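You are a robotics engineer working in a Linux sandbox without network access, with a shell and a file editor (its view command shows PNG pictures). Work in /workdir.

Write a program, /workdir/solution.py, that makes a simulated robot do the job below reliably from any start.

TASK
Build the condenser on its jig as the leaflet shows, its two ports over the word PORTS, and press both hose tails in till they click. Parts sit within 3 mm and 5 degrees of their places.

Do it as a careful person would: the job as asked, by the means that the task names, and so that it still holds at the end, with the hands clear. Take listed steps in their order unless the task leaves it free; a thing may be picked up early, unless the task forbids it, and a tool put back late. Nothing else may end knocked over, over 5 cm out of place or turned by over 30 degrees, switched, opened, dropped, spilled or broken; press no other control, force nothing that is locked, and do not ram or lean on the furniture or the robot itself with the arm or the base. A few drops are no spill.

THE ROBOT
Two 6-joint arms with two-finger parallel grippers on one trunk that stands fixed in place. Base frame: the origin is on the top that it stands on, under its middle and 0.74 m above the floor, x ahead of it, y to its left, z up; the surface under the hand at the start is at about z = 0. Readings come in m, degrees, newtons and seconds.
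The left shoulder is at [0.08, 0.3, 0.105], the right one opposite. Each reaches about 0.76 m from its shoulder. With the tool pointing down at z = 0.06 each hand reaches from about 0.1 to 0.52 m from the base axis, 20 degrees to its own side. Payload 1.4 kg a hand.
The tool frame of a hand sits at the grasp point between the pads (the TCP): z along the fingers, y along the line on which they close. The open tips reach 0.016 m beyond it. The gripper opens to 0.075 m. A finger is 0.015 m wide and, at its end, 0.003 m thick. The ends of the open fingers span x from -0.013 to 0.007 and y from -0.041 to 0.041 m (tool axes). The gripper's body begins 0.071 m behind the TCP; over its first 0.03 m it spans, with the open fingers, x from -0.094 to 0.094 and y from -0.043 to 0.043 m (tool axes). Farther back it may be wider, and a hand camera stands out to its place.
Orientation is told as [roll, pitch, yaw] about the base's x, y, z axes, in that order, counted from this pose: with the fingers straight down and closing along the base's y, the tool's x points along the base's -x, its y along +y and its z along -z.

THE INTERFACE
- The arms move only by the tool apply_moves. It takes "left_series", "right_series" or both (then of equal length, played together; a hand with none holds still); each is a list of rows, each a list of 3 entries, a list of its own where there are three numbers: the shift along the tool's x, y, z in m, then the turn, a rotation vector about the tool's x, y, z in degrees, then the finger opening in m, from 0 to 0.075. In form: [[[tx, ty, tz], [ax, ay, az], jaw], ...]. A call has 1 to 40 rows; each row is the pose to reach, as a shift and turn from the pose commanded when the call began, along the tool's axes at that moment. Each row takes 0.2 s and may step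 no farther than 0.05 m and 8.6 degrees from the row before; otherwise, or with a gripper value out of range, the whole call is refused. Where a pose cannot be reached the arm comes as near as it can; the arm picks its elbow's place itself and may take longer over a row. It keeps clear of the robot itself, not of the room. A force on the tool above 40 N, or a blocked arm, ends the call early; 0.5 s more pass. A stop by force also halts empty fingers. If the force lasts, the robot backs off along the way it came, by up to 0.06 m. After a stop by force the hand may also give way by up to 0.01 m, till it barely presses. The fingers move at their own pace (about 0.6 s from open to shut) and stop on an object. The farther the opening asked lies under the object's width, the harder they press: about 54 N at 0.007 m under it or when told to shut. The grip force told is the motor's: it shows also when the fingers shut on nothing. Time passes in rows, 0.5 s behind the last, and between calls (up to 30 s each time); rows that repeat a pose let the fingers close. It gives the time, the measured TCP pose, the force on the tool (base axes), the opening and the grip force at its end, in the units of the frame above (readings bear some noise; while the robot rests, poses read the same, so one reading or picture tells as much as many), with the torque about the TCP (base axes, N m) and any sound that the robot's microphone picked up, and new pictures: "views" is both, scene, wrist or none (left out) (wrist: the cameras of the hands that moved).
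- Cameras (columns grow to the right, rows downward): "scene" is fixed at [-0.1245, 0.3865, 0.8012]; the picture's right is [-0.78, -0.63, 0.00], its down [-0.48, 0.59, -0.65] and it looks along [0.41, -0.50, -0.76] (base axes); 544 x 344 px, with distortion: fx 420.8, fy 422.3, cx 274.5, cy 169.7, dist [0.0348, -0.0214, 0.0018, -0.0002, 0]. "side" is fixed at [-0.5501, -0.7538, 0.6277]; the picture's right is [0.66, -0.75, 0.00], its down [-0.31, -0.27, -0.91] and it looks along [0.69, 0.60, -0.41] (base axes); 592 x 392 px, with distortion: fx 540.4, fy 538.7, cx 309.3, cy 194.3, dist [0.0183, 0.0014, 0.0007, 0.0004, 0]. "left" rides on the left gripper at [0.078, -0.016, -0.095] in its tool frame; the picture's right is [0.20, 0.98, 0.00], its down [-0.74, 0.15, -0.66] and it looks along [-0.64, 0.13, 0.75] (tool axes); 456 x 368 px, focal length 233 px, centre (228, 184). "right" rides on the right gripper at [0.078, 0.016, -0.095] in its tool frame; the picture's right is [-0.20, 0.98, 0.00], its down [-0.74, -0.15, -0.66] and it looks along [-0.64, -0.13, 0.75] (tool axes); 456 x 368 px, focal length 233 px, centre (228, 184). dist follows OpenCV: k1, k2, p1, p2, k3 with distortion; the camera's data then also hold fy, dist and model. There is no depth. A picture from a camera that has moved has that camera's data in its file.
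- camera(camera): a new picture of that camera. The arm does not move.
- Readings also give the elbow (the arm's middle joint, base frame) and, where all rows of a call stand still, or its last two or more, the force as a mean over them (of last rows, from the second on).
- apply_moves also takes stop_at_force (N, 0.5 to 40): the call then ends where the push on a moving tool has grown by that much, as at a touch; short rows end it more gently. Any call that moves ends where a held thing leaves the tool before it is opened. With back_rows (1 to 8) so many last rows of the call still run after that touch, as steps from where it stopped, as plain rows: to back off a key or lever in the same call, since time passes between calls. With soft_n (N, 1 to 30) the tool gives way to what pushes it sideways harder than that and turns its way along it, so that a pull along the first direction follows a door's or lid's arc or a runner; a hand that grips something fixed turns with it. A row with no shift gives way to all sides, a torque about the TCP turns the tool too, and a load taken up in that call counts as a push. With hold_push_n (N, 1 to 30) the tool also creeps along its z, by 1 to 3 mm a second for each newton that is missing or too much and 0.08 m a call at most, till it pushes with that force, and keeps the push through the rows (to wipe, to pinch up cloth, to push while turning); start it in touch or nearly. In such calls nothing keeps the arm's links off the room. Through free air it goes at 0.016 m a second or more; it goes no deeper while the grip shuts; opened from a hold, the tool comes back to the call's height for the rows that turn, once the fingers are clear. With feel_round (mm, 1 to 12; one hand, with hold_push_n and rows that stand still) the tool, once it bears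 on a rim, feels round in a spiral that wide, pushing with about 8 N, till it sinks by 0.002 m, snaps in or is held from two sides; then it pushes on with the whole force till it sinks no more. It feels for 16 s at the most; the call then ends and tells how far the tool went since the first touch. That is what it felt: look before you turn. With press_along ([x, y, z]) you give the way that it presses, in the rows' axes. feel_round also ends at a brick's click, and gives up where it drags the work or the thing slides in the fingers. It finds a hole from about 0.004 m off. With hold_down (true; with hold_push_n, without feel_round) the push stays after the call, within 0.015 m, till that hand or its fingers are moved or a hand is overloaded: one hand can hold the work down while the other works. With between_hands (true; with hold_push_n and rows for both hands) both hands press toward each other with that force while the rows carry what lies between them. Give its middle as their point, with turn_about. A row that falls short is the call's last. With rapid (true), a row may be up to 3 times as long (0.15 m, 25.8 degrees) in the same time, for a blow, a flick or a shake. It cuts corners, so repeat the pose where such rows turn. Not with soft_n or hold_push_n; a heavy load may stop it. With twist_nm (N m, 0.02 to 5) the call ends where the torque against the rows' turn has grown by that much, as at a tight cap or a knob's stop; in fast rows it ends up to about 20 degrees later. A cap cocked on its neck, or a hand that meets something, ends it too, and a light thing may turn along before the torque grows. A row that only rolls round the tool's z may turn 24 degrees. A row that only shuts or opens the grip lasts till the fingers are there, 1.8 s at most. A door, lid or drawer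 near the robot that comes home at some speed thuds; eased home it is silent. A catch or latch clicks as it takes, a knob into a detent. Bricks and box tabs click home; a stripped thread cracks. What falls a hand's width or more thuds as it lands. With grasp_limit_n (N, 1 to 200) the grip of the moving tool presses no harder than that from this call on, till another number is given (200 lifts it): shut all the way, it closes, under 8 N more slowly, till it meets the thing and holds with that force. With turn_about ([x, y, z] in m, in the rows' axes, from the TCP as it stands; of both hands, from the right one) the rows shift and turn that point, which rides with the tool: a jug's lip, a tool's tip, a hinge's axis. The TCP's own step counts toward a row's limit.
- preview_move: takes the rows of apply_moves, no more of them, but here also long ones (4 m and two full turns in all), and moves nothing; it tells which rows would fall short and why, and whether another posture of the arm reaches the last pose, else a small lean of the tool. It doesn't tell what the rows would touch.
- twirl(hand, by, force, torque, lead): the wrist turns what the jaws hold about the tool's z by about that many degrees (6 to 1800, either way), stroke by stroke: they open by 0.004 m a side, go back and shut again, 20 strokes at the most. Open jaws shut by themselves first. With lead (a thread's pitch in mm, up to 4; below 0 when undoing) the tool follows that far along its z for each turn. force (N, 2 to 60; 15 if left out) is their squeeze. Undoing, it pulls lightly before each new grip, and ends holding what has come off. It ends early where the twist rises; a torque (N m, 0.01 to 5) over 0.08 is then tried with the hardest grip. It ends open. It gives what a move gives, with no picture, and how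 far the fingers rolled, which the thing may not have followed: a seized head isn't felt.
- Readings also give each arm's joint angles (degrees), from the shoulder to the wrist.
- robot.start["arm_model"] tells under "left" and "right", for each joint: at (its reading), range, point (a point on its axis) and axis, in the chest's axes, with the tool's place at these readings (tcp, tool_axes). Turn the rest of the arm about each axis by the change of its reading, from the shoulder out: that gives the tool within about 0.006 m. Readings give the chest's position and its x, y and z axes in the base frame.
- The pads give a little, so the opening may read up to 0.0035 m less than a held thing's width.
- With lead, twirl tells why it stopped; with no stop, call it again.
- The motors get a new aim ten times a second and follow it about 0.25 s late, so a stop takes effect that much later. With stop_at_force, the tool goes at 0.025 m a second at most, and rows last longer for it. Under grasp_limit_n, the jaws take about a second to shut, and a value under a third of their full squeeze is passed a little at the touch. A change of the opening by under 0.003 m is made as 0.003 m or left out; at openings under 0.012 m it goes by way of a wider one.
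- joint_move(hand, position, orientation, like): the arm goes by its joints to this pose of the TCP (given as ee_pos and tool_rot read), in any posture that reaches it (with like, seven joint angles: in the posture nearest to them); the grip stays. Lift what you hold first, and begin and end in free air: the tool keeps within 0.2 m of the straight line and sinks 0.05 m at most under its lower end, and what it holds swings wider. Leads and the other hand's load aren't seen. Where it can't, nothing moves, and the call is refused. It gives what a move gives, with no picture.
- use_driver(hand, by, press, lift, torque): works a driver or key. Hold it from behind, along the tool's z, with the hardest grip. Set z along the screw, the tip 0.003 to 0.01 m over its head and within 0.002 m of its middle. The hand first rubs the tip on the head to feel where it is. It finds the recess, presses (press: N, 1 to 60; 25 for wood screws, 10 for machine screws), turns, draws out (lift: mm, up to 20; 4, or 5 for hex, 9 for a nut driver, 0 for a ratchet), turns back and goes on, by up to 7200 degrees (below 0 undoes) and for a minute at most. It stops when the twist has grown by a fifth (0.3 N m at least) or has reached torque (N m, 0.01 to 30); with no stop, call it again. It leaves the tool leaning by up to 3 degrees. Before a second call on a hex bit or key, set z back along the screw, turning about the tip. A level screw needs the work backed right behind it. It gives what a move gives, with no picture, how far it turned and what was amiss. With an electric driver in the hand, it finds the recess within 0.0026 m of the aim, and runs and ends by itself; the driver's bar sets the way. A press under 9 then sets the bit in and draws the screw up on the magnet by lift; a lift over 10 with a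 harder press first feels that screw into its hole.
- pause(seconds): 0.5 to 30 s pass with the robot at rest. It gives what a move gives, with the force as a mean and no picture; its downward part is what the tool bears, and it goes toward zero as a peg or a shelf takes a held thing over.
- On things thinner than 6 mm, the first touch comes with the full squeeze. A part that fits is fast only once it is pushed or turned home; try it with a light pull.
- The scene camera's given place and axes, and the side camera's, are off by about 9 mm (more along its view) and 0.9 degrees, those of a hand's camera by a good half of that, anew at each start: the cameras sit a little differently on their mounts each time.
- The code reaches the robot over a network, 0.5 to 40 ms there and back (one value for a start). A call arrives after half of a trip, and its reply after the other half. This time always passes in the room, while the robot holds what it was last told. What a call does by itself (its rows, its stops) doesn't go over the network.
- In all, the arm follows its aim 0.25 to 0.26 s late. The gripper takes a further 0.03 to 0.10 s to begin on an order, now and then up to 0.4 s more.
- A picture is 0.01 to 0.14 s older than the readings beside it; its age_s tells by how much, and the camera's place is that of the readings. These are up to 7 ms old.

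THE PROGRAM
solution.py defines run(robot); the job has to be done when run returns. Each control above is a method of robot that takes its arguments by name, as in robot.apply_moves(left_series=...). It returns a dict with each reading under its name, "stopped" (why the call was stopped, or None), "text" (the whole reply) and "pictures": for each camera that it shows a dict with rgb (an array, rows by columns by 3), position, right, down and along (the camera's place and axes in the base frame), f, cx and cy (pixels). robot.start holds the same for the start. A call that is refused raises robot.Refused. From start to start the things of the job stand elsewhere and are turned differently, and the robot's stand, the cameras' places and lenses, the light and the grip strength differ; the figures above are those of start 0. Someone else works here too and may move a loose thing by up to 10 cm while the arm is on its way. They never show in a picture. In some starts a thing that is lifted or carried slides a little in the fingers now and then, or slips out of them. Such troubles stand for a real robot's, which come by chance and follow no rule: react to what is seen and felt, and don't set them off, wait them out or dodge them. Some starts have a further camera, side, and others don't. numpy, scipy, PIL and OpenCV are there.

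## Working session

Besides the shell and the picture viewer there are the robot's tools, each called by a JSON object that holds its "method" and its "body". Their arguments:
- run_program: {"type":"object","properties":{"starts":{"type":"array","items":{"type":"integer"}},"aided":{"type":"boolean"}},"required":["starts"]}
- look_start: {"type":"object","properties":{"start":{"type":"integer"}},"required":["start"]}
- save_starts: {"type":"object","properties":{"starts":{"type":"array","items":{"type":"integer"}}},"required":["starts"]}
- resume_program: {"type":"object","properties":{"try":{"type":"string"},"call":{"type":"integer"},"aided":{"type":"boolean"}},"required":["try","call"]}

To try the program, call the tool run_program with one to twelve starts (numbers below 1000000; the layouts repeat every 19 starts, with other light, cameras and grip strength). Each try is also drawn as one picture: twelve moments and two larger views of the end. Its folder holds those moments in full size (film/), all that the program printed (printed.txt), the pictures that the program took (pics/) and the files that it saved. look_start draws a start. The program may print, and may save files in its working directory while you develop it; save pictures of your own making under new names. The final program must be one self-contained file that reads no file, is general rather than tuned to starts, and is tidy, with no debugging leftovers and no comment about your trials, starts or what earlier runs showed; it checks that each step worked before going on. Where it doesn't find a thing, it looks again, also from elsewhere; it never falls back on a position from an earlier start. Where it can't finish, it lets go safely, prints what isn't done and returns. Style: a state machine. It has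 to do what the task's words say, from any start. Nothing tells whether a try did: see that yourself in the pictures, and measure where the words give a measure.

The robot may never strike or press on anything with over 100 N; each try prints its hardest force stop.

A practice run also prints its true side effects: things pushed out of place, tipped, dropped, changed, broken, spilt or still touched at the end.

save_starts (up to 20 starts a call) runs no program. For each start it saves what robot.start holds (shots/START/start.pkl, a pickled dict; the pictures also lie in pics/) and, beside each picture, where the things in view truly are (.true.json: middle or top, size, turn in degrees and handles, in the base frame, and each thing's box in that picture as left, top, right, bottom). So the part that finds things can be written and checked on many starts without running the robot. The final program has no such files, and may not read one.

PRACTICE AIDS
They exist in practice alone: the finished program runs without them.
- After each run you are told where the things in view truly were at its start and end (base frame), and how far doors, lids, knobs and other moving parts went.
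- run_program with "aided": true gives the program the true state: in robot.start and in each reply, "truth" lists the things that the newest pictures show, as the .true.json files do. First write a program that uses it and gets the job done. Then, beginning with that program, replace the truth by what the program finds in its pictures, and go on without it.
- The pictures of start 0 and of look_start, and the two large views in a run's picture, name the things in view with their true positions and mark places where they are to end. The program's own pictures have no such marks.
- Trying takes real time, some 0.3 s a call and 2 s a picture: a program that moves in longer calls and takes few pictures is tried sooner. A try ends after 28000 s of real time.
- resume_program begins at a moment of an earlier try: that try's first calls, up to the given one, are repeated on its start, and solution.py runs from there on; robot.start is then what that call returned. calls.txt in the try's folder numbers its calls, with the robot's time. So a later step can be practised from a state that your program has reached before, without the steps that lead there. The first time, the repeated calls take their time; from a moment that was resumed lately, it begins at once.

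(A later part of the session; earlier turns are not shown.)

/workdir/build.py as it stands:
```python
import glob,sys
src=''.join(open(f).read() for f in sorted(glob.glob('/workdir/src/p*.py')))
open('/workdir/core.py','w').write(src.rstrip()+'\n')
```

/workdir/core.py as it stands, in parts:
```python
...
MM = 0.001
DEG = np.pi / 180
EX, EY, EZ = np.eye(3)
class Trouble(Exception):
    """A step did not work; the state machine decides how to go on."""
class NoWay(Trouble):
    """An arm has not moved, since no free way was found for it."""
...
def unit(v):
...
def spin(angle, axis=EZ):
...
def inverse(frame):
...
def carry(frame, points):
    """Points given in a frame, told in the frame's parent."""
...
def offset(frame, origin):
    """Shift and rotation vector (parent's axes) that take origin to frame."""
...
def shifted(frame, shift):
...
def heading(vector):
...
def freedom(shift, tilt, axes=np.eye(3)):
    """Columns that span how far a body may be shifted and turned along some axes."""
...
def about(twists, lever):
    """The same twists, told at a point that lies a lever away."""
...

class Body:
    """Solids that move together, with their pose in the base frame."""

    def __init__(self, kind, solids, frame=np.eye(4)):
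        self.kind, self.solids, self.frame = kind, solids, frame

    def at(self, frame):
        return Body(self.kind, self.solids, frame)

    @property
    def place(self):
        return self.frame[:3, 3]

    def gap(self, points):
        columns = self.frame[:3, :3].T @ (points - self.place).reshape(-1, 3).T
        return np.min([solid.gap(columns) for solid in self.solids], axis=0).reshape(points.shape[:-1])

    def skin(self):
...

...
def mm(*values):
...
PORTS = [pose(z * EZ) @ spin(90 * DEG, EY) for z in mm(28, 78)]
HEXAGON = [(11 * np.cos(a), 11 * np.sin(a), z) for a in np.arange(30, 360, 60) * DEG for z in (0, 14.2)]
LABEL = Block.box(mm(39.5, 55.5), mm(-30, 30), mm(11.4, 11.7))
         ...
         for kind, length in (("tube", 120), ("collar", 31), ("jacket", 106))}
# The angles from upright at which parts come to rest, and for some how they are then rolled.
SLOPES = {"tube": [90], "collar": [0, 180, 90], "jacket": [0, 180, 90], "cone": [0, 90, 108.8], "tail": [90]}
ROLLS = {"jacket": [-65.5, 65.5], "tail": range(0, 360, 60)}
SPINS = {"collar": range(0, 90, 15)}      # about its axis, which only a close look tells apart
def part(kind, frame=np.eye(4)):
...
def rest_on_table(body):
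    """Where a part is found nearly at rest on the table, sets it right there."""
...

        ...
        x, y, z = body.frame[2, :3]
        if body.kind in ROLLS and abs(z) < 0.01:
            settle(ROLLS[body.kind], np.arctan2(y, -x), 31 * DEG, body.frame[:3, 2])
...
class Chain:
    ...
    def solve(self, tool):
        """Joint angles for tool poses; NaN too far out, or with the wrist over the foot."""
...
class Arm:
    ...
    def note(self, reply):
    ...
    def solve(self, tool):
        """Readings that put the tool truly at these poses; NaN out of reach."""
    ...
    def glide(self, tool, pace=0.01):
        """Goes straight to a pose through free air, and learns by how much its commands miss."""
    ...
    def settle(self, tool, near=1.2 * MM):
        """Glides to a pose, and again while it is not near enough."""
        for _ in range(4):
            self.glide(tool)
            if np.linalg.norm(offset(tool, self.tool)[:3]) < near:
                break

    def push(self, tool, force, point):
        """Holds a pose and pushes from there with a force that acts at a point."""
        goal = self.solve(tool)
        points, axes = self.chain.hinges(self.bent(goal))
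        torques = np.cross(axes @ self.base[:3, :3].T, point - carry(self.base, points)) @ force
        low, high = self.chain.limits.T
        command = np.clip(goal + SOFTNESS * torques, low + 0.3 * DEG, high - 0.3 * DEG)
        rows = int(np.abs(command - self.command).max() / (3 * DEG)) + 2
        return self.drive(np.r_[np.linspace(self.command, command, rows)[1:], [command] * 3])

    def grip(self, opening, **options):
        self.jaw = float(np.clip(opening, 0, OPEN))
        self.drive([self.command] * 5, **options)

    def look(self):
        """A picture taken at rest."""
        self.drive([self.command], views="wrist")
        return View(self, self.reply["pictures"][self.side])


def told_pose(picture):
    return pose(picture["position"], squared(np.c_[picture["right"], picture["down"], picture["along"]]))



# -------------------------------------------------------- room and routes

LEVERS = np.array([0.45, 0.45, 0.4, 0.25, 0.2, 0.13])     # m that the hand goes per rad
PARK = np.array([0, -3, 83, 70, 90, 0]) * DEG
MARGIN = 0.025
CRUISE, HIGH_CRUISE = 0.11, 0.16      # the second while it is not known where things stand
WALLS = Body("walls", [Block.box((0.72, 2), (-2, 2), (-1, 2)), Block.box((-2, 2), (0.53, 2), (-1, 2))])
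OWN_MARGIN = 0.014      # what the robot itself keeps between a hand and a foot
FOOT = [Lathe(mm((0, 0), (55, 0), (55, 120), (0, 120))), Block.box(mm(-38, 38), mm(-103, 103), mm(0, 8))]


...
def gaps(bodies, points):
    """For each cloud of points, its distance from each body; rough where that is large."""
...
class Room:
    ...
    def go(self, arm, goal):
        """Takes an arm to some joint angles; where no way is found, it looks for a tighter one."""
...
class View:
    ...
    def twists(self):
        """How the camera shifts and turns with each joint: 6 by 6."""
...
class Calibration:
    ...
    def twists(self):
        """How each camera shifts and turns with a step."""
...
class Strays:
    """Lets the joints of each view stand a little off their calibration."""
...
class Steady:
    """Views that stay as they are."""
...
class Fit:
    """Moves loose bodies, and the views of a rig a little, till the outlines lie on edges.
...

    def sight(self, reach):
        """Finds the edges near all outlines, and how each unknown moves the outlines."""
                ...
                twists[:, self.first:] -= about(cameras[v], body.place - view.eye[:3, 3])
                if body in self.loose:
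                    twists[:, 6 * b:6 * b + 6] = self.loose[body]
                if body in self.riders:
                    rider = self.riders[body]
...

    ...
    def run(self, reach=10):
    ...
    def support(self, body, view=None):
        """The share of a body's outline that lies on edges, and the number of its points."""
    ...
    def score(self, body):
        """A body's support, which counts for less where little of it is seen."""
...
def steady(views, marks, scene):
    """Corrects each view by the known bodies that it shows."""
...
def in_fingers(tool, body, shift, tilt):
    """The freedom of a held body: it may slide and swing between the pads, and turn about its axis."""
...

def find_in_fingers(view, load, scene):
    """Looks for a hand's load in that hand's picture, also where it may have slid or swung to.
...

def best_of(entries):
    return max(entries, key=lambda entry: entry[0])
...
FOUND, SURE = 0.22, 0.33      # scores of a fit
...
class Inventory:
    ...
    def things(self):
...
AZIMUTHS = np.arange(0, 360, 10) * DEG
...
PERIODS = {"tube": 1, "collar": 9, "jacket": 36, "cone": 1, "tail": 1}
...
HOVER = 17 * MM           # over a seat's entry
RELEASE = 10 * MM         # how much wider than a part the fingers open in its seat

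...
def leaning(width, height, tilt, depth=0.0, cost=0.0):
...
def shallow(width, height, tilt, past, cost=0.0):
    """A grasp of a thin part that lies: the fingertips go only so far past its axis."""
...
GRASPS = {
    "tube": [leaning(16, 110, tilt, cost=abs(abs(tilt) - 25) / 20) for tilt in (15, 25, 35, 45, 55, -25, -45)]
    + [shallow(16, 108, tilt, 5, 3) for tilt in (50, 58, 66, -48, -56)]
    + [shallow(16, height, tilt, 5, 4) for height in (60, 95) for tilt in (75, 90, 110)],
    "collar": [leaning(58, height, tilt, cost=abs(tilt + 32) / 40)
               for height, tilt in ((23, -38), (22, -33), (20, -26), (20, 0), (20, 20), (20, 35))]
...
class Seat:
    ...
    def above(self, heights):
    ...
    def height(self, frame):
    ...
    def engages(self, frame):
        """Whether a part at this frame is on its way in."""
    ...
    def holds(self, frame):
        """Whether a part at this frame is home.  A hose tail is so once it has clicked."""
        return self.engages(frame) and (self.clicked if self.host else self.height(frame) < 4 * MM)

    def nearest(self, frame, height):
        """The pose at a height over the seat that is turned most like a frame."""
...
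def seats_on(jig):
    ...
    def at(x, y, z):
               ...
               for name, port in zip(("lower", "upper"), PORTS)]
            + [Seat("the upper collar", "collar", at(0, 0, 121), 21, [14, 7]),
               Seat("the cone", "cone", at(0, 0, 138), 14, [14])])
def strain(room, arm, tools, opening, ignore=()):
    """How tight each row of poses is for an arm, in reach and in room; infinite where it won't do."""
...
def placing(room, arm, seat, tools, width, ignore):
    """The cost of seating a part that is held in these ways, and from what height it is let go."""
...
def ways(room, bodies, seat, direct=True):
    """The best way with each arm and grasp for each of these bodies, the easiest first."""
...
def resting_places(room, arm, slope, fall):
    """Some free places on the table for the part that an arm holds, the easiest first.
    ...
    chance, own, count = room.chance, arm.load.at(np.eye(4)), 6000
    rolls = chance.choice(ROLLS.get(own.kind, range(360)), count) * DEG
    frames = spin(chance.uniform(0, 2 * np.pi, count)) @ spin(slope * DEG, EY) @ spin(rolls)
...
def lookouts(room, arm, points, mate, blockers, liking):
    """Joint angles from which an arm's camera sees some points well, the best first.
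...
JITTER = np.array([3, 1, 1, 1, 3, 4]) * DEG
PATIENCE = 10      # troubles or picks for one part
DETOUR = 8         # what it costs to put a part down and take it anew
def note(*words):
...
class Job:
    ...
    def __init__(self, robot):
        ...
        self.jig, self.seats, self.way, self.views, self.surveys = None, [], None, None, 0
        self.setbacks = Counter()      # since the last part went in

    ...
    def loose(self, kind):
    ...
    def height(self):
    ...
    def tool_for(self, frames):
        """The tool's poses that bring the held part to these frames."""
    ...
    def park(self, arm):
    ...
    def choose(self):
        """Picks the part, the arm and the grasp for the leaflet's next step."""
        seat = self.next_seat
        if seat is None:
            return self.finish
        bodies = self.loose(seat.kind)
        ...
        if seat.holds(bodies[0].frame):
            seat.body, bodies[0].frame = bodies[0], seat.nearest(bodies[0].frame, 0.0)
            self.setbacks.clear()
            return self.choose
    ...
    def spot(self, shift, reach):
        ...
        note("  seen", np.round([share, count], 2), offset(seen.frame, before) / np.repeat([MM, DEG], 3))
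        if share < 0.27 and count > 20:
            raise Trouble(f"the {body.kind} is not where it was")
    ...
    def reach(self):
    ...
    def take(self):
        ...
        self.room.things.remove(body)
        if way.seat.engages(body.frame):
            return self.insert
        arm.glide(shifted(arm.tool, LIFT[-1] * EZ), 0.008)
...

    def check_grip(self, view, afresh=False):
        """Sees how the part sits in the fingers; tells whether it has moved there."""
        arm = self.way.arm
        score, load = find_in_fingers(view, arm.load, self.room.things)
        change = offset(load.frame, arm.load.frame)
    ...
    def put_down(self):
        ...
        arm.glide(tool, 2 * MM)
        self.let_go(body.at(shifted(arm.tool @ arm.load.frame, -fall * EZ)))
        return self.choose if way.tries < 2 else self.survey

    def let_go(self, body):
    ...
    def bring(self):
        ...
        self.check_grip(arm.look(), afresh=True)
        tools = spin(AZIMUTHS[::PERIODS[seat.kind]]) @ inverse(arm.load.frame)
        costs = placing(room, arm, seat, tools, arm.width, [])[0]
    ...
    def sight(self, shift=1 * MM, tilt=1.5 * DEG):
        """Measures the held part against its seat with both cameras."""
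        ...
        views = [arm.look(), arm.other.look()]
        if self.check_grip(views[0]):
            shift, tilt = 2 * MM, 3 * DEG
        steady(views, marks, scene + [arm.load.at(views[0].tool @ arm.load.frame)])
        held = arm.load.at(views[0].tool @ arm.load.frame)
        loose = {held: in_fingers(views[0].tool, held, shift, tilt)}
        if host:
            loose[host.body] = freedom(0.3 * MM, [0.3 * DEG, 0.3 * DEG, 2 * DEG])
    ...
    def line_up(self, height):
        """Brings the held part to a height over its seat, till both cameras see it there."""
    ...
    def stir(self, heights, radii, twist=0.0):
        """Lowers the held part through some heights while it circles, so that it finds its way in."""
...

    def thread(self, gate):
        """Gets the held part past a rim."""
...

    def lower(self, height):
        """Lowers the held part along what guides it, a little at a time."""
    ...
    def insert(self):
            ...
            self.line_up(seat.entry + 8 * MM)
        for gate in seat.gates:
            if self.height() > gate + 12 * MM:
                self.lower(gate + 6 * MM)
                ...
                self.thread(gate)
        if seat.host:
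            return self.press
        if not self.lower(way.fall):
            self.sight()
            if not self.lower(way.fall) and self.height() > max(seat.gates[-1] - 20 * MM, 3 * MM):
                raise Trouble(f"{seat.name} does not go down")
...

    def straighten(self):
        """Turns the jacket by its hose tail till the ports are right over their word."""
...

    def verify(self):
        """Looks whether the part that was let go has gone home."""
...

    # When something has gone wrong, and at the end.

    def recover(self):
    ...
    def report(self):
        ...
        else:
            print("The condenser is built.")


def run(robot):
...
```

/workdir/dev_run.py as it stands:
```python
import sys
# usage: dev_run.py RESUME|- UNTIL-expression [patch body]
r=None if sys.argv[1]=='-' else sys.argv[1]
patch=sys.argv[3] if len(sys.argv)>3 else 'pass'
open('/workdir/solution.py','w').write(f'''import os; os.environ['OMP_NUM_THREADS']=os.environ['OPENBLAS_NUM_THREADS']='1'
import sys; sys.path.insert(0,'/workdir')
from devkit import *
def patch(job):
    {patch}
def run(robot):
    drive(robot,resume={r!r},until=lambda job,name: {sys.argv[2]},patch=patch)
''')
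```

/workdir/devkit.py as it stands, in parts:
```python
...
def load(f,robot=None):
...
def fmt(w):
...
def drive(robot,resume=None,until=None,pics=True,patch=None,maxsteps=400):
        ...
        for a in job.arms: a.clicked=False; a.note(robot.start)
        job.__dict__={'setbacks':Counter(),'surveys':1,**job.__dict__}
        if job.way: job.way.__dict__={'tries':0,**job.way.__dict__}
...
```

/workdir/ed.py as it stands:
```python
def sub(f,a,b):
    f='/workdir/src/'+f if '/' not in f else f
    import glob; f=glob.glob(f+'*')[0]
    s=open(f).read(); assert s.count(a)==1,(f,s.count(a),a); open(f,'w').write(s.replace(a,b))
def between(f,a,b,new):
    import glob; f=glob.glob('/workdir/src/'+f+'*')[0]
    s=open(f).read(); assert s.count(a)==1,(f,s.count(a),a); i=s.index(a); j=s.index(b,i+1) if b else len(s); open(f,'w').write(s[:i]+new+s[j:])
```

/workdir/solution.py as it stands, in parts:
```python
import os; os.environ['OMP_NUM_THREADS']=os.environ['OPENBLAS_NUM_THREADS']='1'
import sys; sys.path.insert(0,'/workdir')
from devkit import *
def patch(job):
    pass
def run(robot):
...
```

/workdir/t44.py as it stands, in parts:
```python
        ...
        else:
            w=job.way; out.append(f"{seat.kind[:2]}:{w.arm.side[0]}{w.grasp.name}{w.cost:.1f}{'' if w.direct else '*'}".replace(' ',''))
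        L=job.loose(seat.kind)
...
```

View /workdir/v/a.png

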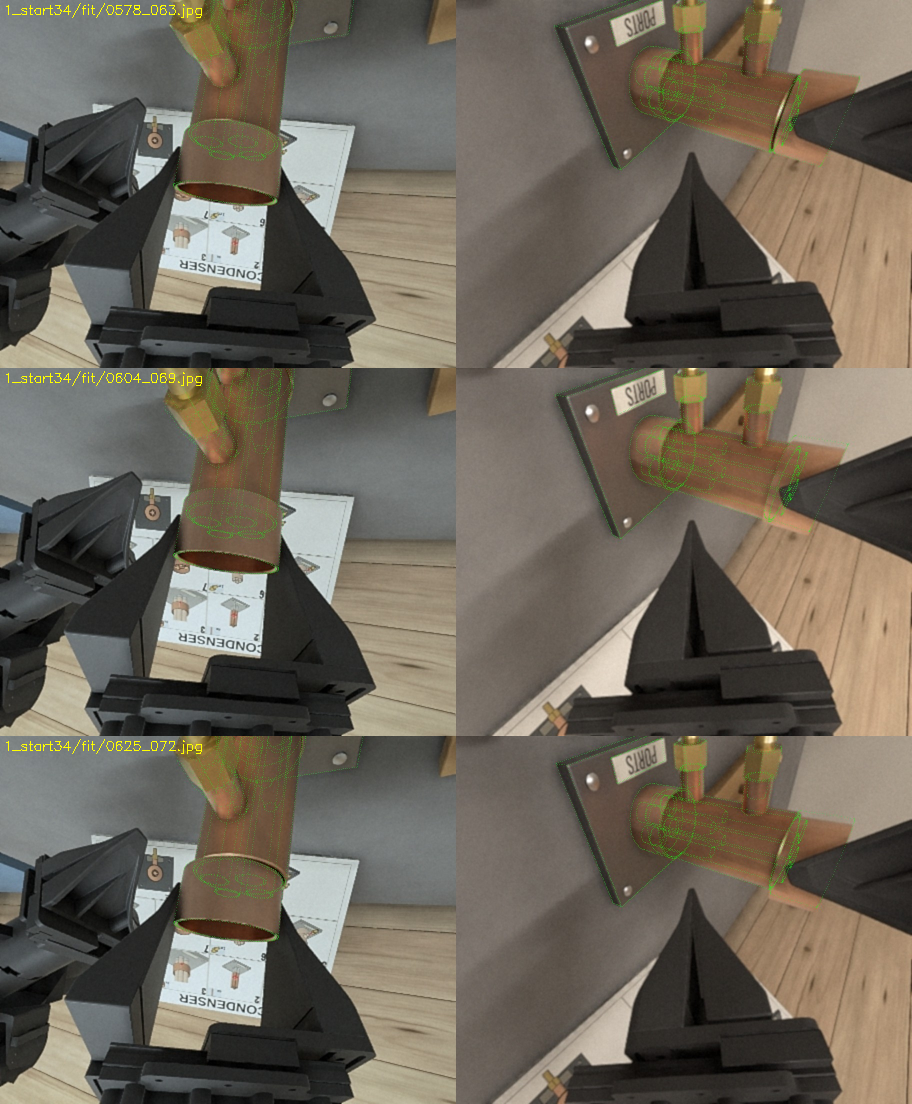

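```bash
cd /workdir && cp -r src src_031 && python3 - <<'E'
from ed import *
# bodies that ride on a host
between('p1','class Body:','    def at(self, frame):','''class Body:
    """Solids that move together, with their pose in the base frame.

    A body that has a host is fast to that other body and moves with it."""

    def __init__(self, kind, solids, frame=np.eye(4)):
        self.kind, self.solids, self.host, self.local = kind, solids, None, frame

    @property
    def frame(self):
        return self.host.frame @ self.local if self.host else self.local

    @frame.setter
    def frame(self, frame):
        self.local = inverse(self.host.frame) @ frame if self.host else frame

''')
sub('p6','''                if body in self.loose:
                    twists[:, 6 * b:6 * b + 6] = self.loose[body]
''','''                mover = body.host or body
                if mover in self.loose:
                    first = 6 * self.bodies.index(mover)
                    twists[:, first:first + 6] = about(self.loose[mover], body.place - mover.place)
''')
between('p6','def find_in_fingers','def best_of','''def find_in_fingers(views, load, scene):
    """Looks for a hand's load, also where it may have slid or swung to.  The first view is that hand's.

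    Returns how well the load fits, and the load in the tool frame."""
    tool = views[0].tool
    down = unit(tool[2, 1] * tool[:3, 1] - EZ)

    def tried(slide=0, swing=0, turned=0):
        frame = tool @ spin(swing * DEG, EY) @ load.frame @ spin(turned * DEG)
        held = load.at(shifted(frame, slide * MM * down))
        fit = Fit(Steady(views), {held: in_fingers(tool, held, 3 * MM, 2 * DEG)}, scene=scene).run(14)
        doubt = 0.1 if swing else 0.04 * any((slide, turned))
        return fit.score(held) - doubt, held.at(inverse(tool) @ held.frame)

    found = [tried(slide) for slide in range(-7, 36, 7)]
    found += [tried(turned=angle) for angle in SPINS.get(load.kind, ()) if angle]
    if best_of(found)[0] < 0.3:
        found += [tried(slide, swing) for slide in range(0, 31, 10) for swing in range(-84, 85, 7) if swing]
    return best_of(found)


''')
sub('p2','SLOPES = {"tube": [90], "collar": [0, 180, 90], "jacket": [0, 180, 90], "cone": [0, 90, 108.8], "tail": [90]}',
 'SLOPES = {"tube": [90, 0, 180], "collar": [0, 180, 90], "jacket": [0, 180, 90],\n          "cone": [0, 90, 108.8], "tail": [90]}')
sub('p8','''    "tube": [leaning(16, 110, tilt, cost=abs(abs(tilt) - 25) / 20) for tilt in (15, 25, 35, 45, 55, -25, -45)]''',
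 '''    "tube": [leaning(16, 110, tilt, cost=abs(tilt - 25) / 20) for tilt in (15, 25, 35, 45, 55)]
    + [leaning(16, 110, tilt, cost=1.5) for tilt in (-25, -45)]''')
sub('p8','self.height(frame) < 4 * MM)','self.height(frame) < HOME)')
sub('p8','RELEASE = 10 * MM ','HOME = 4.5 * MM           # a part that is seen less high over its seat is past all rims\nRELEASE = 10 * MM ')
sub('p8','21, [14, 7])','21, [14, 8])')
sub('p8','''    def nearest(self, frame, height):''','''    def receive(self, body, like):
        """Notes that a part is home, turned like a frame."""
        body.host = self.host and self.host.body
        body.frame = self.nearest(like, 0.0)

    def nearest(self, frame, height):''')
sub('p9','''            seat.body, bodies[0].frame = bodies[0], seat.nearest(bodies[0].frame, 0.0)
''','''            seat.body = bodies[0]
            seat.receive(seat.body, seat.body.frame)
''')
sub('p9','''        if seat is None:
            return self.finish''','''        if seat is None:
            return self.inspect''')
sub('p9','if share < 0.27 and count > 20:','if share < FOUND and count > 20:')
sub('p9','''        if way.seat.engages(body.frame):
            return self.insert''','''        if way.seat.engages(body.frame):
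            return self.straighten if way.seat.clicked else self.insert''')
sub('p9','''    def check_grip(self, view, afresh=False):''','''    def check_grip(self, *views, afresh=False):''')
sub('p9','find_in_fingers(view, arm.load','find_in_fingers(views, arm.load')
between('p9','''        tools = spin(AZIMUTHS[::PERIODS[seat.kind]])''','    def sight(','''        for _ in range(4):
            tools = spin(AZIMUTHS[::PERIODS[seat.kind]]) @ inverse(arm.load.frame)
            costs = placing(room, arm, seat, tools, arm.width, [])[0]
            if costs.min() == np.inf:
                return self.put_down
            note("  place", round(costs.min(), 1))
            hover = seat.above(seat.entry + HOVER) @ tools[costs.argmin()]
            stops = shifted(hover, np.outer(mm(30, 15, 0), EZ))
            room.go(arm, arm.solve(stops[np.isfinite(strain(room, arm, stops[:, None], arm.width)).argmax()]))
            if not self.check_grip(arm.look()):
                arm.glide(hover)
                return self.insert
        raise Trouble(f"{seat.name} keeps sliding in the fingers")

    def peer(self, arm, points, mate, blockers, liking):
        """Brings an empty hand's camera to the best lookout that it can reach."""
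        arm.jaw = 0.0
        for q in itertools.islice(lookouts(self.room, arm, points, mate, blockers, liking), 0, 18, 3):
            with contextlib.suppress(NoWay):
                return self.room.go(arm, q)
        raise NoWay("the work cannot be watched")

    def watch(self, high, low, elsewhere=False):
        """Brings the free hand's camera to where it sees the part's leading end between two
        heights over its seat, from the side and across the working camera's line of sight."""
        arm, seat = self.way.arm, self.way.seat
        axis, skin = seat.frame[:3, 2], part(seat.kind).skin()
        points = carry(seat.above(np.array([high, low])), skin[skin[:, 2] < skin[:, 2].min() + 25 * MM][::5])
        points = np.concatenate(points)
        tools = arm.tool[None]
        if arm.load:
            tools = self.tool_for(seat.nearest(self.held(), np.array([low, high, self.way.fall, seat.entry + HOVER])))
        own, present = (unit(points.mean(0) - carry(tool, hand.mount[:3, 3]))
                        for tool, hand in ((tools[0], arm), (arm.other.tool, arm.other)))
        blockers = [arm.hand().at(tools[0])] + [thing for thing in self.room.things
                                                if thing not in self.seated + [self.jig, self.way.body]]
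        mate = np.r_[arm.solve(tools), [arm.q]]

        def liking(sight):
            return (1.5 * np.abs(sight @ unit(np.cross(own, axis))) - 1.5 * np.abs(sight @ axis)
                    - 2 * elsewhere * (sight @ present > 0.95))

        self.peer(arm.other, points, mate[np.isfinite(mate).all(1)], blockers, liking)

''')
sub('p9','''        if self.check_grip(views[0]):
            shift, tilt = 2 * MM, 3 * DEG
        steady(views, marks, scene + [arm.load.at(views[0].tool @ arm.load.frame)])
''','''        steady(views, marks, scene + [arm.load.at(views[0].tool @ arm.load.frame)])
        if self.check_grip(*views):
            shift, tilt = 2 * MM, 3 * DEG
''')
between('p9','    def thread(','    def lower(','''    def thread(self, gate, radius):
        """Tries to get the held part past a rim."""
        self.line_up(gate + 4 * MM)
        twist = (1 < PERIODS[self.way.seat.kind] < 36) * radius * DEG / MM
        share = np.linspace(0, 1, 20 if radius < 2 * MM else 40)
        self.stir(gate + np.interp(share, [0, 0.15, 0.7, 1], mm(3, -1, -4, -7)),
                  np.interp(share, [0, 0.15, 0.7, 1], [0, 0.2 * radius, radius, 0]), twist)

''')
between('p9','''        for gate in seat.gates:
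            if self.height() > gate + 12''','''        if seat.host:
            return self.press''','''        tries = Counter()
        while self.height() > seat.gates[-1] - PAST:
            gate = seat.gates[np.argmax(self.height() > seat.gates - PAST)]
            if tries[gate] == len(CIRCLES):
                raise Trouble(f"{seat.name} does not go in")
            if self.height() > gate + 12 * MM:
                self.lower(gate + 6 * MM)
                self.watch(gate + 6 * MM, gate - 10 * MM)
            elif tries[gate] == 2:
                self.watch(gate + 6 * MM, gate - 10 * MM, elsewhere=True)
            self.thread(gate, CIRCLES[tries[gate]])
            tries[gate] += 1
''')
sub('p9','max(seat.gates[-1] - 20 * MM, 3 * MM)','max(seat.gates[-1] - 20 * MM, HOME)')
sub('p9','''PATIENCE = 10 ''','''CIRCLES = mm(1, 2.5, 2.5, 3.5, 4.5)      # in which a part seeks its way in, try by try
PAST = 3.5 * MM    # a part that gets so far below a rim is past it
PATIENCE = 10 ''')
between('p9','    def straighten(','    def verify(','''    def ports_aside(self, views, *tails):
        """Measures the jacket, with the hose tails that are fast in it, against the jig.

        Returns how far the tails stand aside, and the turn that sets them right."""
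        seat = next(seat.host for seat in self.seats if seat.host)
        jacket, marks = seat.body, [self.jig, *tails] + [body for body in self.seated if body is not seat.body]
        jacket.frame = seat.plan @ spin(offset(jacket.frame, seat.plan)[5])
        steady(views, [body for body in marks if not body.host], self.room.things + list(tails))
        for _ in range(2):
            fit = Fit(Strays(views), {jacket: freedom(0.3 * MM, [0.2 * DEG, 0.2 * DEG, 3 * DEG])}, marks,
                      self.room.things).run(14)
        aside = carry(inverse(seat.plan) @ jacket.frame, TAILS_MIDDLE)[1]
        note("  aside", aside / MM, offset(jacket.frame, seat.plan) / np.repeat([MM, DEG], 3),
             [np.round(fit.support(body), 2) for body in fit.bodies if body.host or body is jacket])
        return abs(aside), seat.plan @ spin(-aside / TAILS_MIDDLE[0]) @ inverse(seat.plan)

    def straighten(self):
        """Turns the jacket by the hose tail in the fingers till the ports are right over their word."""
        way, arm = self.way, self.way.arm
        way.seat.receive(way.body, self.held())
        for _ in range(5):
            aside, remedy = self.ports_aside([arm.look(), arm.other.look()], way.body)
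            if aside < 0.8 * MM:
                break
            arm.glide(remedy @ arm.tool, 1 * MM)
        return self.release

    def release(self):
        way = self.way
        way.fall = 0.0 if way.seat.clicked else max(self.height(), 0)
        way.seat.receive(way.body, self.held())
        self.let_go(way.body)
        return self.verify

''')
sub('p9','''    # When something has gone wrong, and at the end.
''','''    def inspect(self):
        """Looks at the finished work with the hands clear; ports that have turned are set right."""
        tails, views, self.way = [seat for seat in self.seats if seat.host], [], None
        points = np.r_[carry(self.jig.frame, LABEL.corners), *(seat.body.skin()[::9] for seat in tails)]
        for arm in self.arms:
            self.park(arm.other)
            with contextlib.suppress(NoWay):
                self.peer(arm, points, arm.other.q, [thing for thing in self.room.things if not thing.host],
                          lambda sight: -2 * np.abs(sight @ self.jig.frame[:3, 1]))
                views.append(arm.look())
        self.inspections += 1
        self.straight = self.ports_aside(views)[0] < 1.8 * MM
        found = [way for seat in tails for way in ways(self.room, [seat.body], seat, direct=False)
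                 ] if not self.straight and self.inspections < 4 else []
        if not found:
            return self.finish
        self.way = min(found, key=lambda way: way.cost)
        self.way.seat.body = None
        return self.reach

    # When something has gone wrong, and at the end.
''')
sub('p9','''        self.setbacks = Counter()      # since''','''        self.inspections, self.straight = 0, False
        self.setbacks = Counter()      # since''')
sub('p9','''        else:
            print("The condenser is built.")''','''        elif not self.straight:
            print("Not done: all parts are in, but the ports are not seen right over their word.")
        else:
            print("The condenser is built.")''')
sub('p2','HEXAGON =','TAILS_MIDDLE = mm(59, 0, 53)      # between the hose tails, in the jacket\'s frame\nHEXAGON =')
E
python3 --version; cat >> devkit.py <<'E'
def _bset(s,d):
    if 'frame' in d: d['local']=d.pop('frame'); d['host']=None
    s.__dict__.update(d)
core.Body.__setstate__=_bset
E
sed -i "s/job.__dict__={'setbacks':Counter(),'surveys':1,/job.__dict__={'setbacks':Counter(),'inspections':0,'straight':False,'surveys':1,/" devkit.py; python3 build.py; cat t32.py; grep -n -E "^> " runs/031_start19/log.txt | tail -22 | tr '\n' ' '
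```

```text
Python 3.13.15
import pickle,sys,numpy as np
d=sys.argv[1]; c=pickle.load(open(f'runs/{d}/calls.pkl','rb')); off=int(sys.argv[2])
for n in map(int,sys.argv[3:]):
    name,kw,o=c[n-1-off]
    side=[k for k in kw if 'series' in k][0][:-7]
    t=o['text']; print(n,side,len(kw[side+'_series']),o['stopped'],o[side+'_ee_pos'],o[side+'_tool_rot'],o[side+'_joint angles'],o[side+'_force'],o[side+'_grip_width'])
    print('   ',[l for l in t.split('\n') if not l.startswith(('left_','right_','time_s','chest'))])
432:> straighten 499 1685 453:> release 514 1795 455:> verify 516 1799 458:> choose 518 1804 459:> choose 518 1804 461:> reach 518 1807 468:> take 528 1832 470:> bring 530 1836 475:> insert 535 1863 503:> release 560 1967 505:> verify 562 1976 508:> choose 564 1979 509:> choose 564 1980 511:> reach 564 1981 518:> take 574 2006 520:> bring 576 2011 525:> insert 581 2027 551:> release 612 2100 553:> verify 614 2104 556:> choose 616 2107 557:> choose 616 2107 558:> finish 616 2107 
```

```bash
cd /workdir && python3 - <<'E'
from ed import *
sub('p9','points = np.r_[carry(self.jig.frame, LABEL.corners), *(seat.body.skin()[::9] for seat in tails)]','points = np.concatenate([carry(self.jig.frame, LABEL.corners)] + [seat.body.skin()[::9] for seat in tails])')
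E
python3 build.py; cat > t50.py <<'E'
# offline: ports_aside on the pictures of straighten / verify states
import os; os.environ['OMP_NUM_THREADS']=os.environ['OPENBLAS_NUM_THREADS']='1'
from devkit import *
core.note=lambda *w: print(*[fmt(x) for x in w])
for s in sys.argv[1:]:
    d=f'runs/031_start{s}'; f=sorted(glob.glob(d+'/st/*straighten.pkl'))[-1]; job,_,n=load(f)
    m=int(sorted(x for x in glob.glob(d+'/st/*release.pkl') if x[:-12]>=f[:-15])[0][-16:-12])
    print('==',s)
    for seat in job.seats:
        if seat.host and seat.body: seat.receive(seat.body,seat.body.frame)
    job.way.seat.receive(job.way.body,job.held())
    for g in sorted(glob.glob(d+'/fit/*.pkl')):
        if n<int(g[-12:-8])<=m:
            fit,_=load(g); t=time.time(); job.ports_aside(fit.views,job.way.body)
E
python3 t50.py 19 32 31 29 33 37 | cut -c1-170
```

```text
== 19
  aside 1.06 [-0.21 -0.13 1.37 0.33 2.09 0.65] ([0.47 369] [0.34 152] [0.41 137])
  aside 5.53 [-0.41 -0.2 1.33 0.39 1.78 4.92] ([0.49 371] [0.34 146] [0.44 128])
  aside 3.64 [-0.62 -0.1 1.37 -0.08 1.7 3.58] ([0.47 377] [0.35 144] [0.41 128])
  aside 2.25 [-0.7 0.1 1.39 -0.21 1.62 2.53] ([0.47 378] [0.34 146] [0.42 128])
  aside 6.78 [-0.5 -0.15 1.27 0.19 1.61 6.38] ([0.46 392] [0.35 148] [0.4 129])
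== 32
  aside 0.72 [0.17 0.81 0.82 0.03 1.48 1.5] ([0.43 385] [0.26 149] [0.5 158])
== 31
  aside -0.44 [0.27 0.14 0.73 0.48 1.53 -0.74] ([0.49 297] [0.47 150] [0.59 145])
== 29
  aside 0.32 [0.77 0.03 0.71 -0.34 1.09 0.66] ([0.55 244] [0.35 217] [0.43 215])
== 33
  aside 2.18 [0.03 0.15 0.82 -0.3 1.49 2.55] ([0.56 231] [0.38 221] [0.42 217])
  aside -0.16 [0.44 0.71 0.56 -0.37 1.25 0.86] ([0.56 232] [0.39 219] [0.43 217])
== 37
  aside -0.45 [0.32 -0.46 0.63 -0.24 0.35 -0.68] ([0.43 266] [0.43 205] [0.47 216])
```

```bash
cd /workdir && ls runs/031_start19/st | tail -3; tail -3 runs/031_start19/calls.txt | cut -c1-150; python3 dev_run.py 031_start19/st/0616_finish.pkl "False" "[s.receive(s.body,s.body.frame) for s in job.seats if s.host]; return job.inspect"
```

```text
0614_verify.pkl
0616_choose.pkl
0616_finish.pkl
616 1212.1 s apply_moves
617 1215.6 s apply_moves
618 1218.8 s apply_moves
```

{"method": "resume_program", "body": {"try": "031_start19", "call": 616}}

```text
start 19: the program ran to its end; ended at 1338 s after 47 calls; force stops 0; side effects: none; picture: runs/032_start19/film.png
truly, at the start (base frame, m): vapour tube middle [0.326, 0.166, 0.076], turned -77.0 degrees; vapour tube middle [0.337, 0.119, 0.076], turned -77.0 degrees; vapour tube middle [0.348, 0.072, 0.076], turned -77.0 degrees; vapour tube middle [0.359, 0.026, 0.076], turned -77.0 degrees; drilled collar middle [0.373, -0.068, 0.016], turned 119.0 degrees; drilled collar middle [0.098, 0.101, 0.016], turned -172.0 degrees; water jacket middle [0.286, -0.241, 0.053], turned -86.0 degrees; copper cone middle [0.106, -0.096, 0.033], turned 105.0 degrees; brass hose tail middle [0.154, -0.169, 0.01], turned 27.0 degrees; brass hose tail middle [0.165, -0.301,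 0.01], turned -33.0 degrees; peg board middle [0.342, 0.096, 0.021], turned -77.0 degrees; leaflet middle [0.551, -0.027, 0.133], turned -90.0 degrees
truly, at the end (base frame, m): vapour tube middle [0.23, -0.04, 0.082], turned -33.0 degrees; vapour tube middle [0.25, -0.04, 0.082], turned -88.0 degrees; vapour tube middle [0.25, -0.06, 0.082], turned -143.0 degrees; vapour tube middle [0.229, -0.06, 0.082], turned -79.0 degrees; drilled collar middle [0.24, -0.05, 0.137], turned -3.0 degrees; drilled collar middle [0.24, -0.05, 0.028], turned 0.0 degrees; water jacket middle [0.229, -0.05, 0.082], turned -91.0 degrees; copper cone middle [0.24, -0.05, 0.171], turned 107.0 degrees; brass hose tail middle [0.181, -0.049, 0.057], turned 89.0 degrees; brass hose tail middle [0.181, -0.049, 0.107], turned 89.0 degrees; peg board middle [0.342, 0.095, 0.021], turned -76.0 degrees; leaflet middle [0.551, -0.027, 0.133], turned -90.0 degrees
calls 663 seated 10 wall 162
```

```bash
cd /workdir; grep -v route runs/032_start19/log.txt | cut -c1-170
```

```text
> inspect 616 0
  aside 5.39 [0.29 -0.27 -0.1 -0.3 -0.08 5.25] ([0.44 184] [0.41 190] [0.33 350])
> reach 626 40
  seen [0.46 70] [1.75 -0.84 0.97 -0.06 0.01 1.36]
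  seen [0.39 98] [-0.28 -0.12 1.65 -0.04 0.03 0.05]
  seen [0.49 126] [-0.44 0.43 0.29 -0.12 0.09 -0.2]
> take 640 71
  width 20
> straighten 641 76
  aside 7.19 [-0.61 -0.15 0.58 -0.14 -0.22 6.95] ([0.25 57] [0.49 94] [0.48 54])
  aside -0.78 [-0.76 -0.02 0.87 -0.19 -0.11 -0.63] ([0.27 54] [0.49 95] [0.49 52])
> release 646 101
  withdraw [-0.2 0.31 0.93] 48 25
> verify 648 111
  in seat ((0.38 0))
  seated 0.38 [-0.05 0.24 -0.16 -0.58 0.63 0.68]
> choose 651 117
> choose 651 117
> inspect 651 117
  aside -1.24 [-0.9 -0.13 0.89 -0.5 -0.08 -0.9] ([0.48 138] [0.67 10] [0.49 299])
> finish 661 153
```

```bash
cd /workdir && cat > t51.py <<'E'
# offline: random fallen poses; can they be taken, and brought on?
from t44 import *
seed=int(sys.argv[1]); rng=np.random.default_rng(seed); N=int(sys.argv[2]); kinds=[int(x) for x in sys.argv[3:]]
def plan_down(job):
    way,room=job.way,job.room; arm=way.arm; options=[]
    for slope, fall in itertools.product(SLOPES[way.body.kind], mm(0, 8)):
        places = resting_places(room, arm, slope, fall)
        options += [(np.inf, body, fall) for body in places[:1]]
        options += [(onward.cost, onward.body, fall) for onward in ways(room, places, way.seat)[:1]]
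        if any(cost < DETOUR for cost, _, _ in options): break
    return min(options,key=lambda o:o[0]) if options else None
for it in range(N):
    s=rng.choice([0,1,2,3,4,5,6,7,8,9,10,11,12,13,14,15,16,18]); k=kinds[it%len(kinds)]
    job=layout(s); room=job.room
    for seat in job.seats[:k]: seat_it(job,seat,job.loose(seat.kind)[0])
    seat=job.seats[k]; L=job.loose(seat.kind); body=L[0]
    for b in L: room.things.remove(b)
    slope=rng.choice([x for x in SLOPES[seat.kind] if 0<x<180])
    while True:
        f=spin(rng.uniform(0,7))@spin(slope*DEG,EY)@spin(rng.choice(ROLLS.get(seat.kind,range(360)))*DEG)
        f[:2,3]=rng.uniform((0.1,-0.38),(0.5,0.3)); body.frame=f; f[2,3]=-body.skin()[:,2].min()
        if gaps(room.pole+room.feet+room.things,body.skin()[None]).min()>0.003: break
    gap=gaps(room.pole+room.feet+room.things,body.skin()[None]).min()
    room.things.append(body); out=f'{s} {seat.kind} {k} sl{slope:.0f} at {np.round(body.place[:2]/MM)} az {heading(f[:3,2])/DEG:.0f} gap {gap/MM:.0f}:'; t=time.time()
    for hop in range(3):
        try: job.choose()
        except Trouble as e: out+=' NOWAY'; break
        w=job.way; out+=f" {w.arm.side[0]}{w.grasp.name}{w.cost:.1f}".replace(', ',',')
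        if w.direct: out+=' OK'; break
        arm=w.arm; tool=w.body.frame@w.tool; arm.load=w.body.at(inverse(w.tool)); arm.width=w.grasp.width; room.things.remove(w.body)
        o=plan_down(job); arm.load=None; arm.width=0
        if o is None: out+=' NOROOM'; break
        out+=f' down({np.arccos(o[1].frame[2,2])/DEG:.0f},{o[2]/MM:.0f})'; room.things.append(o[1])
    print(out,int(time.time()-t),flush=True)
E
(timeout 560 python3 t51.py 1 36 3 4 0 8 > /tmp/a.txt & timeout 560 python3 t51.py 2 39 5 7 9 > /tmp/b.txt; wait); cat /tmp/a.txt /tmp/b.txt | sort -k2,2 -s
```

```text
4 collar 4 sl90 at [ 211. -271.] az -143 gap 27: l(22,-45)5.8 OK 1
11 collar 8 sl90 at [125.  56.] az -148 gap 57: l(22,65)3.5 OK 1
0 collar 4 sl90 at [445. 216.] az -17 gap 10: l(23,-38)3.7 OK 1
4 collar 8 sl90 at [ 213. -234.] az -25 gap 49: r(23,-38)3.6 OK 1
0 collar 4 sl90 at [ 364. -213.] az -5 gap 38: r(15.5,90)3.7 down(90,0) r(23,-38)3.0 OK 10
9 collar 8 sl90 at [ 268. -308.] az 105 gap 113: r(22,65)3.5 OK 0
2 collar 4 sl90 at [179. 297.] az 137 gap 23: l(22,65)6.7 OK 1
4 collar 8 sl90 at [ 151. -124.] az -54 gap 46: r(22,65)3.5 OK 1
16 collar 4 sl90 at [131. -48.] az -159 gap 41: l(22,-45)4.3 OK 1
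18 collar 8 sl90 at [ 310. -279.] az -52 gap 119: l(23,-38)1.8 OK 1
13 collar 4 sl90 at [256. 283.] az 93 gap 87: l(22,65)6.2 OK 1
0 collar 8 sl90 at [184. 235.] az -60 gap 67: r(23,-38)2.1 OK 1
6 collar 4 sl90 at [215. 152.] az -119 gap 89: r(23,-38)2.3 OK 1
9 collar 8 sl90 at [ 328. -272.] az 75 gap 75: r(23,-38)3.0 OK 1
0 collar 4 sl90 at [438. 258.] az -91 gap 52: r(23,-38)3.3 OK 1
4 collar 8 sl90 at [360.  32.] az 39 gap 25: r(22,-52)4.0 OK 1
7 collar 4 sl90 at [ 255. -149.] az 136 gap 10: l(22,-52)5.2 OK 1
16 collar 8 sl90 at [ 377. -269.] az -91 gap 7: l(23,-38)2.1 OK 1
10 cone 9 sl90 at [160. -86.] az -96 gap 35: l(59,105)2.9 OK 1
7 cone 9 sl109 at [ 378. -307.] az 11 gap 93: r(59,105)4.7 OK 1
11 cone 9 sl109 at [ 309. -233.] az 136 gap 112: l(59,-65)3.3 OK 0
0 cone 9 sl90 at [ 414. -371.] az 12 gap 105: r(11,90)6.0 OK 0
7 cone 9 sl109 at [184. -80.] az 59 gap 42: l(59,-65)3.4 OK 1
18 cone 9 sl109 at [447. 160.] az 2 gap 3: NOWAY 0
10 cone 9 sl109 at [ 417. -104.] az -30 gap 30: r(11,115)3.8 down(90,0) l(64,-45)1.5 OK 6
10 cone 9 sl90 at [ 182. -205.] az 4 gap 61: r(59,85)2.4 OK 1
15 cone 9 sl109 at [ 457. -216.] az -109 gap 22: r(59,-65)3.3 OK 0
13 cone 9 sl90 at [218.  63.] az 169 gap 22: l(64,-45)2.0 OK 1
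16 cone 9 sl90 at [ 398. -351.] az 30 gap 95: r(59,85)2.5 OK 1
4 cone 9 sl90 at [238.  76.] az 30 gap 89: l(59,85)2.4 OK 0
4 cone 9 sl90 at [476.  40.] az -101 gap 41: r(64,-45)1.2 OK 1
15 jacket 5 sl90 at [ 426. -317.] az 120 gap 5: r(53,90)2.9 down(90,0) r(53,90)2.8 down(90,0) r(53,90)2.8 down(90,0) 28
10 jacket 5 sl90 at [353. 278.] az -92 gap 28: l(53,90)2.8 down(90,0) l(53,90)2.8 down(90,0) l(53,90)2.8 down(90,0) 31
8 jacket 5 sl90 at [454.  82.] az 42 gap 7: l(53,75)4.8 OK 1
4 jacket 5 sl90 at [172.  31.] az 79 gap 77: l(53,75)4.4 OK 0
0 jacket 5 sl90 at [ 431. -305.] az 4 gap 24: NOWAY 1
13 jacket 5 sl90 at [214. 239.] az -114 gap 44: l(53,75)4.5 OK 1
4 jacket 5 sl90 at [ 346. -321.] az 32 gap 80: r(53,90)2.8 down(90,0) r(53,90)2.8 down(90,0) r(53,90)2.8 down(90,0) 27
9 jacket 5 sl90 at [ 487. -350.] az 31 gap 46: NOWAY 0
12 jacket 5 sl90 at [198.  56.] az 19 gap 20: l(53,75)4.3 OK 1
12 jacket 5 sl90 at [328. 273.] az 61 gap 41: l(53,75)4.4 OK 0
1 jacket 5 sl90 at [106. 157.] az -27 gap 18: l(53,75)4.3 OK 1
13 jacket 5 sl90 at [295. 226.] az 114 gap 21: l(53,90)2.9 down(90,0) l(53,75)4.3 OK 11
16 jacket 5 sl90 at [ 297. -214.] az -110 gap 26: r(53,90)2.9 down(90,0) r(53,90)2.8 down(90,0) r(53,90)2.8 down(90,0) 31
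6 tail 7 sl90 at [ 175. -343.] az -68 gap 55: r(7,90)1.7 down(90,0) l(7,65)2.1 OK 8
7 tail 7 sl90 at [ 175. -145.] az -86 gap 32: l(7,105)2.2 OK 2
3 tail 7 sl90 at [263. -29.] az -19 gap 45: l(7,105)2.3 OK 2
3 tail 7 sl90 at [ 433. -312.] az 45 gap 72: r(7,90)1.7 down(90,0) r(7,-78)3.7 OK 6
14 tail 7 sl90 at [246. -24.] az 20 gap 4: rends4.9 down(90,0) r(7,-48)2.3 OK 8
8 tail 7 sl90 at [184.   3.] az 24 gap 48: l(7,65)2.1 OK 1
1 tail 7 sl90 at [254. -76.] az -111 gap 19: rends4.1 down(90,0) l(7,-78)2.3 OK 7
10 tail 7 sl90 at [ 385. -249.] az -6 gap 93: r(7,78)4.5 OK 1
10 tail 7 sl90 at [135. -60.] az -80 gap 54: l(7,105)2.3 OK 2
7 tail 7 sl90 at [ 489. -198.] az -75 gap 35: r(7,-78)2.8 OK 1
18 tail 7 sl90 at [208. 106.] az -68 gap 46: r(7,-78)2.3 OK 2
16 tail 7 sl90 at [ 242. -251.] az -172 gap 91: r(7,-90)1.7 down(90,0) l(7,-48)2.2 OK 8
9 tail 7 sl90 at [364. 254.] az 170 gap 81: l(7,-65)2.2 OK 2
8 tube 3 sl90 at [158. 265.] az 21 gap 48: NOWAY 1
5 tube 0 sl90 at [ 467. -353.] az -48 gap 45: r(108,-56)6.4 OK 1
8 tube 3 sl90 at [304. 132.] az -156 gap 21: NOWAY 1
5 tube 0 sl90 at [103.  59.] az 110 gap 23: r(108,-56)5.3 OK 1
12 tube 3 sl90 at [ 485. -278.] az -37 gap 9: NOWAY 1
12 tube 0 sl90 at [ 171. -111.] az -83 gap 36: r(108,66)4.8 OK 1
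6 tube 3 sl90 at [390.  65.] az 153 gap 24: NOWAY 1
9 tube 0 sl90 at [ 129. -205.] az 98 gap 20: r(108,66)6.0 OK 1
12 tube 3 sl90 at [ 226. -167.] az 114 gap 8: r(95,75)12.0 OK 1
10 tube 0 sl90 at [302. 154.] az 53 gap 18: NOWAY 1
1 tube 3 sl90 at [ 175. -113.] az 50 gap 14: l(60,90)6.0 down(90,0) r(108,-48)7.2 OK 4
15 tube 0 sl90 at [253. -37.] az 153 gap 36: r(95,75)6.0 OK 1
7 tube 3 sl90 at [ 404. -362.] az -107 gap 19: NOWAY 1
14 tube 0 sl90 at [ 345. -357.] az -50 gap 99: NOWAY 2
12 tube 3 sl90 at [ 211. -289.] az -72 gap 18: NOWAY 1
15 tube 0 sl90 at [ 206. -184.] az -120 gap 18: NOWAY 1
13 tube 3 sl90 at [285. 221.] az 87 gap 34: NOWAY 1
2 tube 0 sl90 at [ 147. -303.] az -110 gap 7: NOWAY 1
```

```bash
cd /workdir && python3 - <<'E'
from ed import *
sub('p2','ROLLS = {"jacket": [-65.5, 65.5], "tail": range(0, 360, 60)}','ROLLS = {"tube": range(0, 360, 10), "collar": range(0, 360, 2), "jacket": [-65.5, 65.5],\n         "cone": range(0, 360, 10), "tail": range(0, 360, 60)}')
sub('p2','if body.kind in ROLLS and abs(z) < 0.01:','if abs(z) < 0.01 or abs(z) < 0.5 and body.kind == "cone":')
sub('p2','# The angles from upright at which parts come to rest, and for some how they are then rolled.','# The angles from upright at which parts come to rest, and how they may then be rolled.')
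sub('p8','ROLLS.get(own.kind, range(360))','ROLLS[own.kind]')
sub('p9','''        self.let_go(body.at(shifted(arm.tool @ arm.load.frame, -fall * EZ)))
''','''        body.frame = shifted(arm.tool @ arm.load.frame, -fall * EZ)
        rest_on_table(body)
        self.let_go(body)
''')
E
python3 build.py; cat > t52.py <<'E'
# offline: which grasps serve a fallen part?
from t44 import *
kind=sys.argv[1]; k=int(sys.argv[2]); rng=np.random.default_rng(int(sys.argv[3])); N=int(sys.argv[4])
if kind=='jacket': G=[leaning(54,h,t,d) for h,d in ((99,0),(94,0),(53,0),(94,6),(85,8)) for t in (-75,-60,-50,45,52,60,68,75,90)]
if kind=='tube': G=[shallow(16,h,t,5) for h in (112,108,95,60) for t in (-75,-64,-56,-48,-42,44,50,58,66,75,90,110)]
GRASPS[kind]=G
for g in G: g.name=(*g.name,round(float((inverse(g.tools[0])@np.r_[0,0,g.name[0]*MM,1])[2]/MM)))
rows=[]
for it in range(N):
    s=rng.choice([0,1,2,3,4,5,6,7,8,9,10,11,12,13,14,15,16,18]); job=layout(s); room=job.room
    for seat in job.seats[:k]: seat_it(job,seat,job.loose(seat.kind)[0])
    seat=job.seats[k]; L=job.loose(seat.kind); body=L[0]
    for b in L: room.things.remove(b)
    while True:
        f=spin(rng.uniform(0,7))@spin(90*DEG,EY)@spin(rng.choice(ROLLS[kind])*DEG)
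        f[:2,3]=rng.uniform((0.1,-0.38),(0.5,0.3)); body.frame=f; f[2,3]=-body.skin()[:,2].min()
        if gaps(room.pole+room.feet+room.things,body.skin()[None]).min()>0.003: break
    room.things.append(body)
    rows.append(({w.grasp.name for w in ways(room,[body],seat) if w.cost<8},{w.grasp.name for w in ways(room,[body],seat,False)}))
print(kind,k,'direct',sum(bool(a) for a,b in rows),'take',sum(bool(b) for a,b in rows),'of',N)
print(' '.join(f"{g.name}:{sum(g.name in a for a,b in rows)}/{sum(g.name in b for a,b in rows)}".replace(' ','') for g in G))
E
(timeout 560 python3 t52.py jacket 5 1 40 > /tmp/a.txt & timeout 560 python3 t52.py tube 2 2 40 > /tmp/b.txt; wait); cat /tmp/a.txt /tmp/b.txt
```

```text
jacket 5 direct 31 take 40 of 40
(99,-75,0):16/32 (99,-60,0):3/26 (99,-50,0):0/22 (99,45,0):0/0 (99,52,0):0/0 (99,60,0):2/14 (99,68,0):11/25 (99,75,0):14/29 (99,90,0):16/35 (94,-75,0):0/0 (94,-60,0):0/0 (94,-50,0):0/0 (94,45,0):0/0 (94,52,0):0/0 (94,60,0):0/0 (94,68,0):0/0 (94,75,0):0/0 (94,90,0):17/35 (53,-75,0):0/34 (53,-60,0):20/34 (53,-50,0):15/30 (53,45,0):0/0 (53,52,0):0/0 (53,60,0):0/0 (53,68,0):7/26 (53,75,0):9/29 (53,90,0):0/34 (94,-75,6):7/30 (94,-60,6):3/26 (94,-50,6):0/25 (94,45,6):0/0 (94,52,6):0/8 (94,60,6):2/15 (94,68,6):4/20 (94,75,6):6/26 (94,90,6):19/37 (85,-75,8):0/27 (85,-60,8):0/25 (85,-50,8):0/24 (85,45,8):0/0 (85,52,8):0/0 (85,60,8):0/11 (85,68,8):0/16 (85,75,8):0/24 (85,90,8):0/28
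tube 2 direct 38 take 39 of 40
(112,-75,12):28/28 (112,-64,13):26/26 (112,-56,13):26/27 (112,-48,13):19/19 (112,-42,14):15/15 (112,44,13):0/0 (112,50,13):0/0 (112,58,13):12/12 (112,66,13):14/14 (112,75,12):21/21 (112,90,11):25/25 (112,110,12):0/33 (108,-75,12):27/28 (108,-64,13):26/26 (108,-56,13):25/26 (108,-48,13):19/19 (108,-42,14):13/13 (108,44,13):0/0 (108,50,13):0/0 (108,58,13):12/12 (108,66,13):16/16 (108,75,12):21/21 (108,90,11):25/25 (108,110,12):0/31 (95,-75,12):18/30 (95,-64,13):18/30 (95,-56,13):20/23 (95,-48,13):16/22 (95,-42,14):15/16 (95,44,13):0/0 (95,50,13):0/0 (95,58,13):12/12 (95,66,13):16/16 (95,75,12):21/21 (95,90,11):16/26 (95,110,12):0/31 (60,-75,12):18/29 (60,-64,13):19/29 (60,-56,13):18/27 (60,-48,13):14/24 (60,-42,14):12/22 (60,44,13):0/0 (60,50,13):0/0 (60,58,13):6/11 (60,66,13):11/17 (60,75,12):15/22 (60,90,11):16/28 (60,110,12):0/30
```

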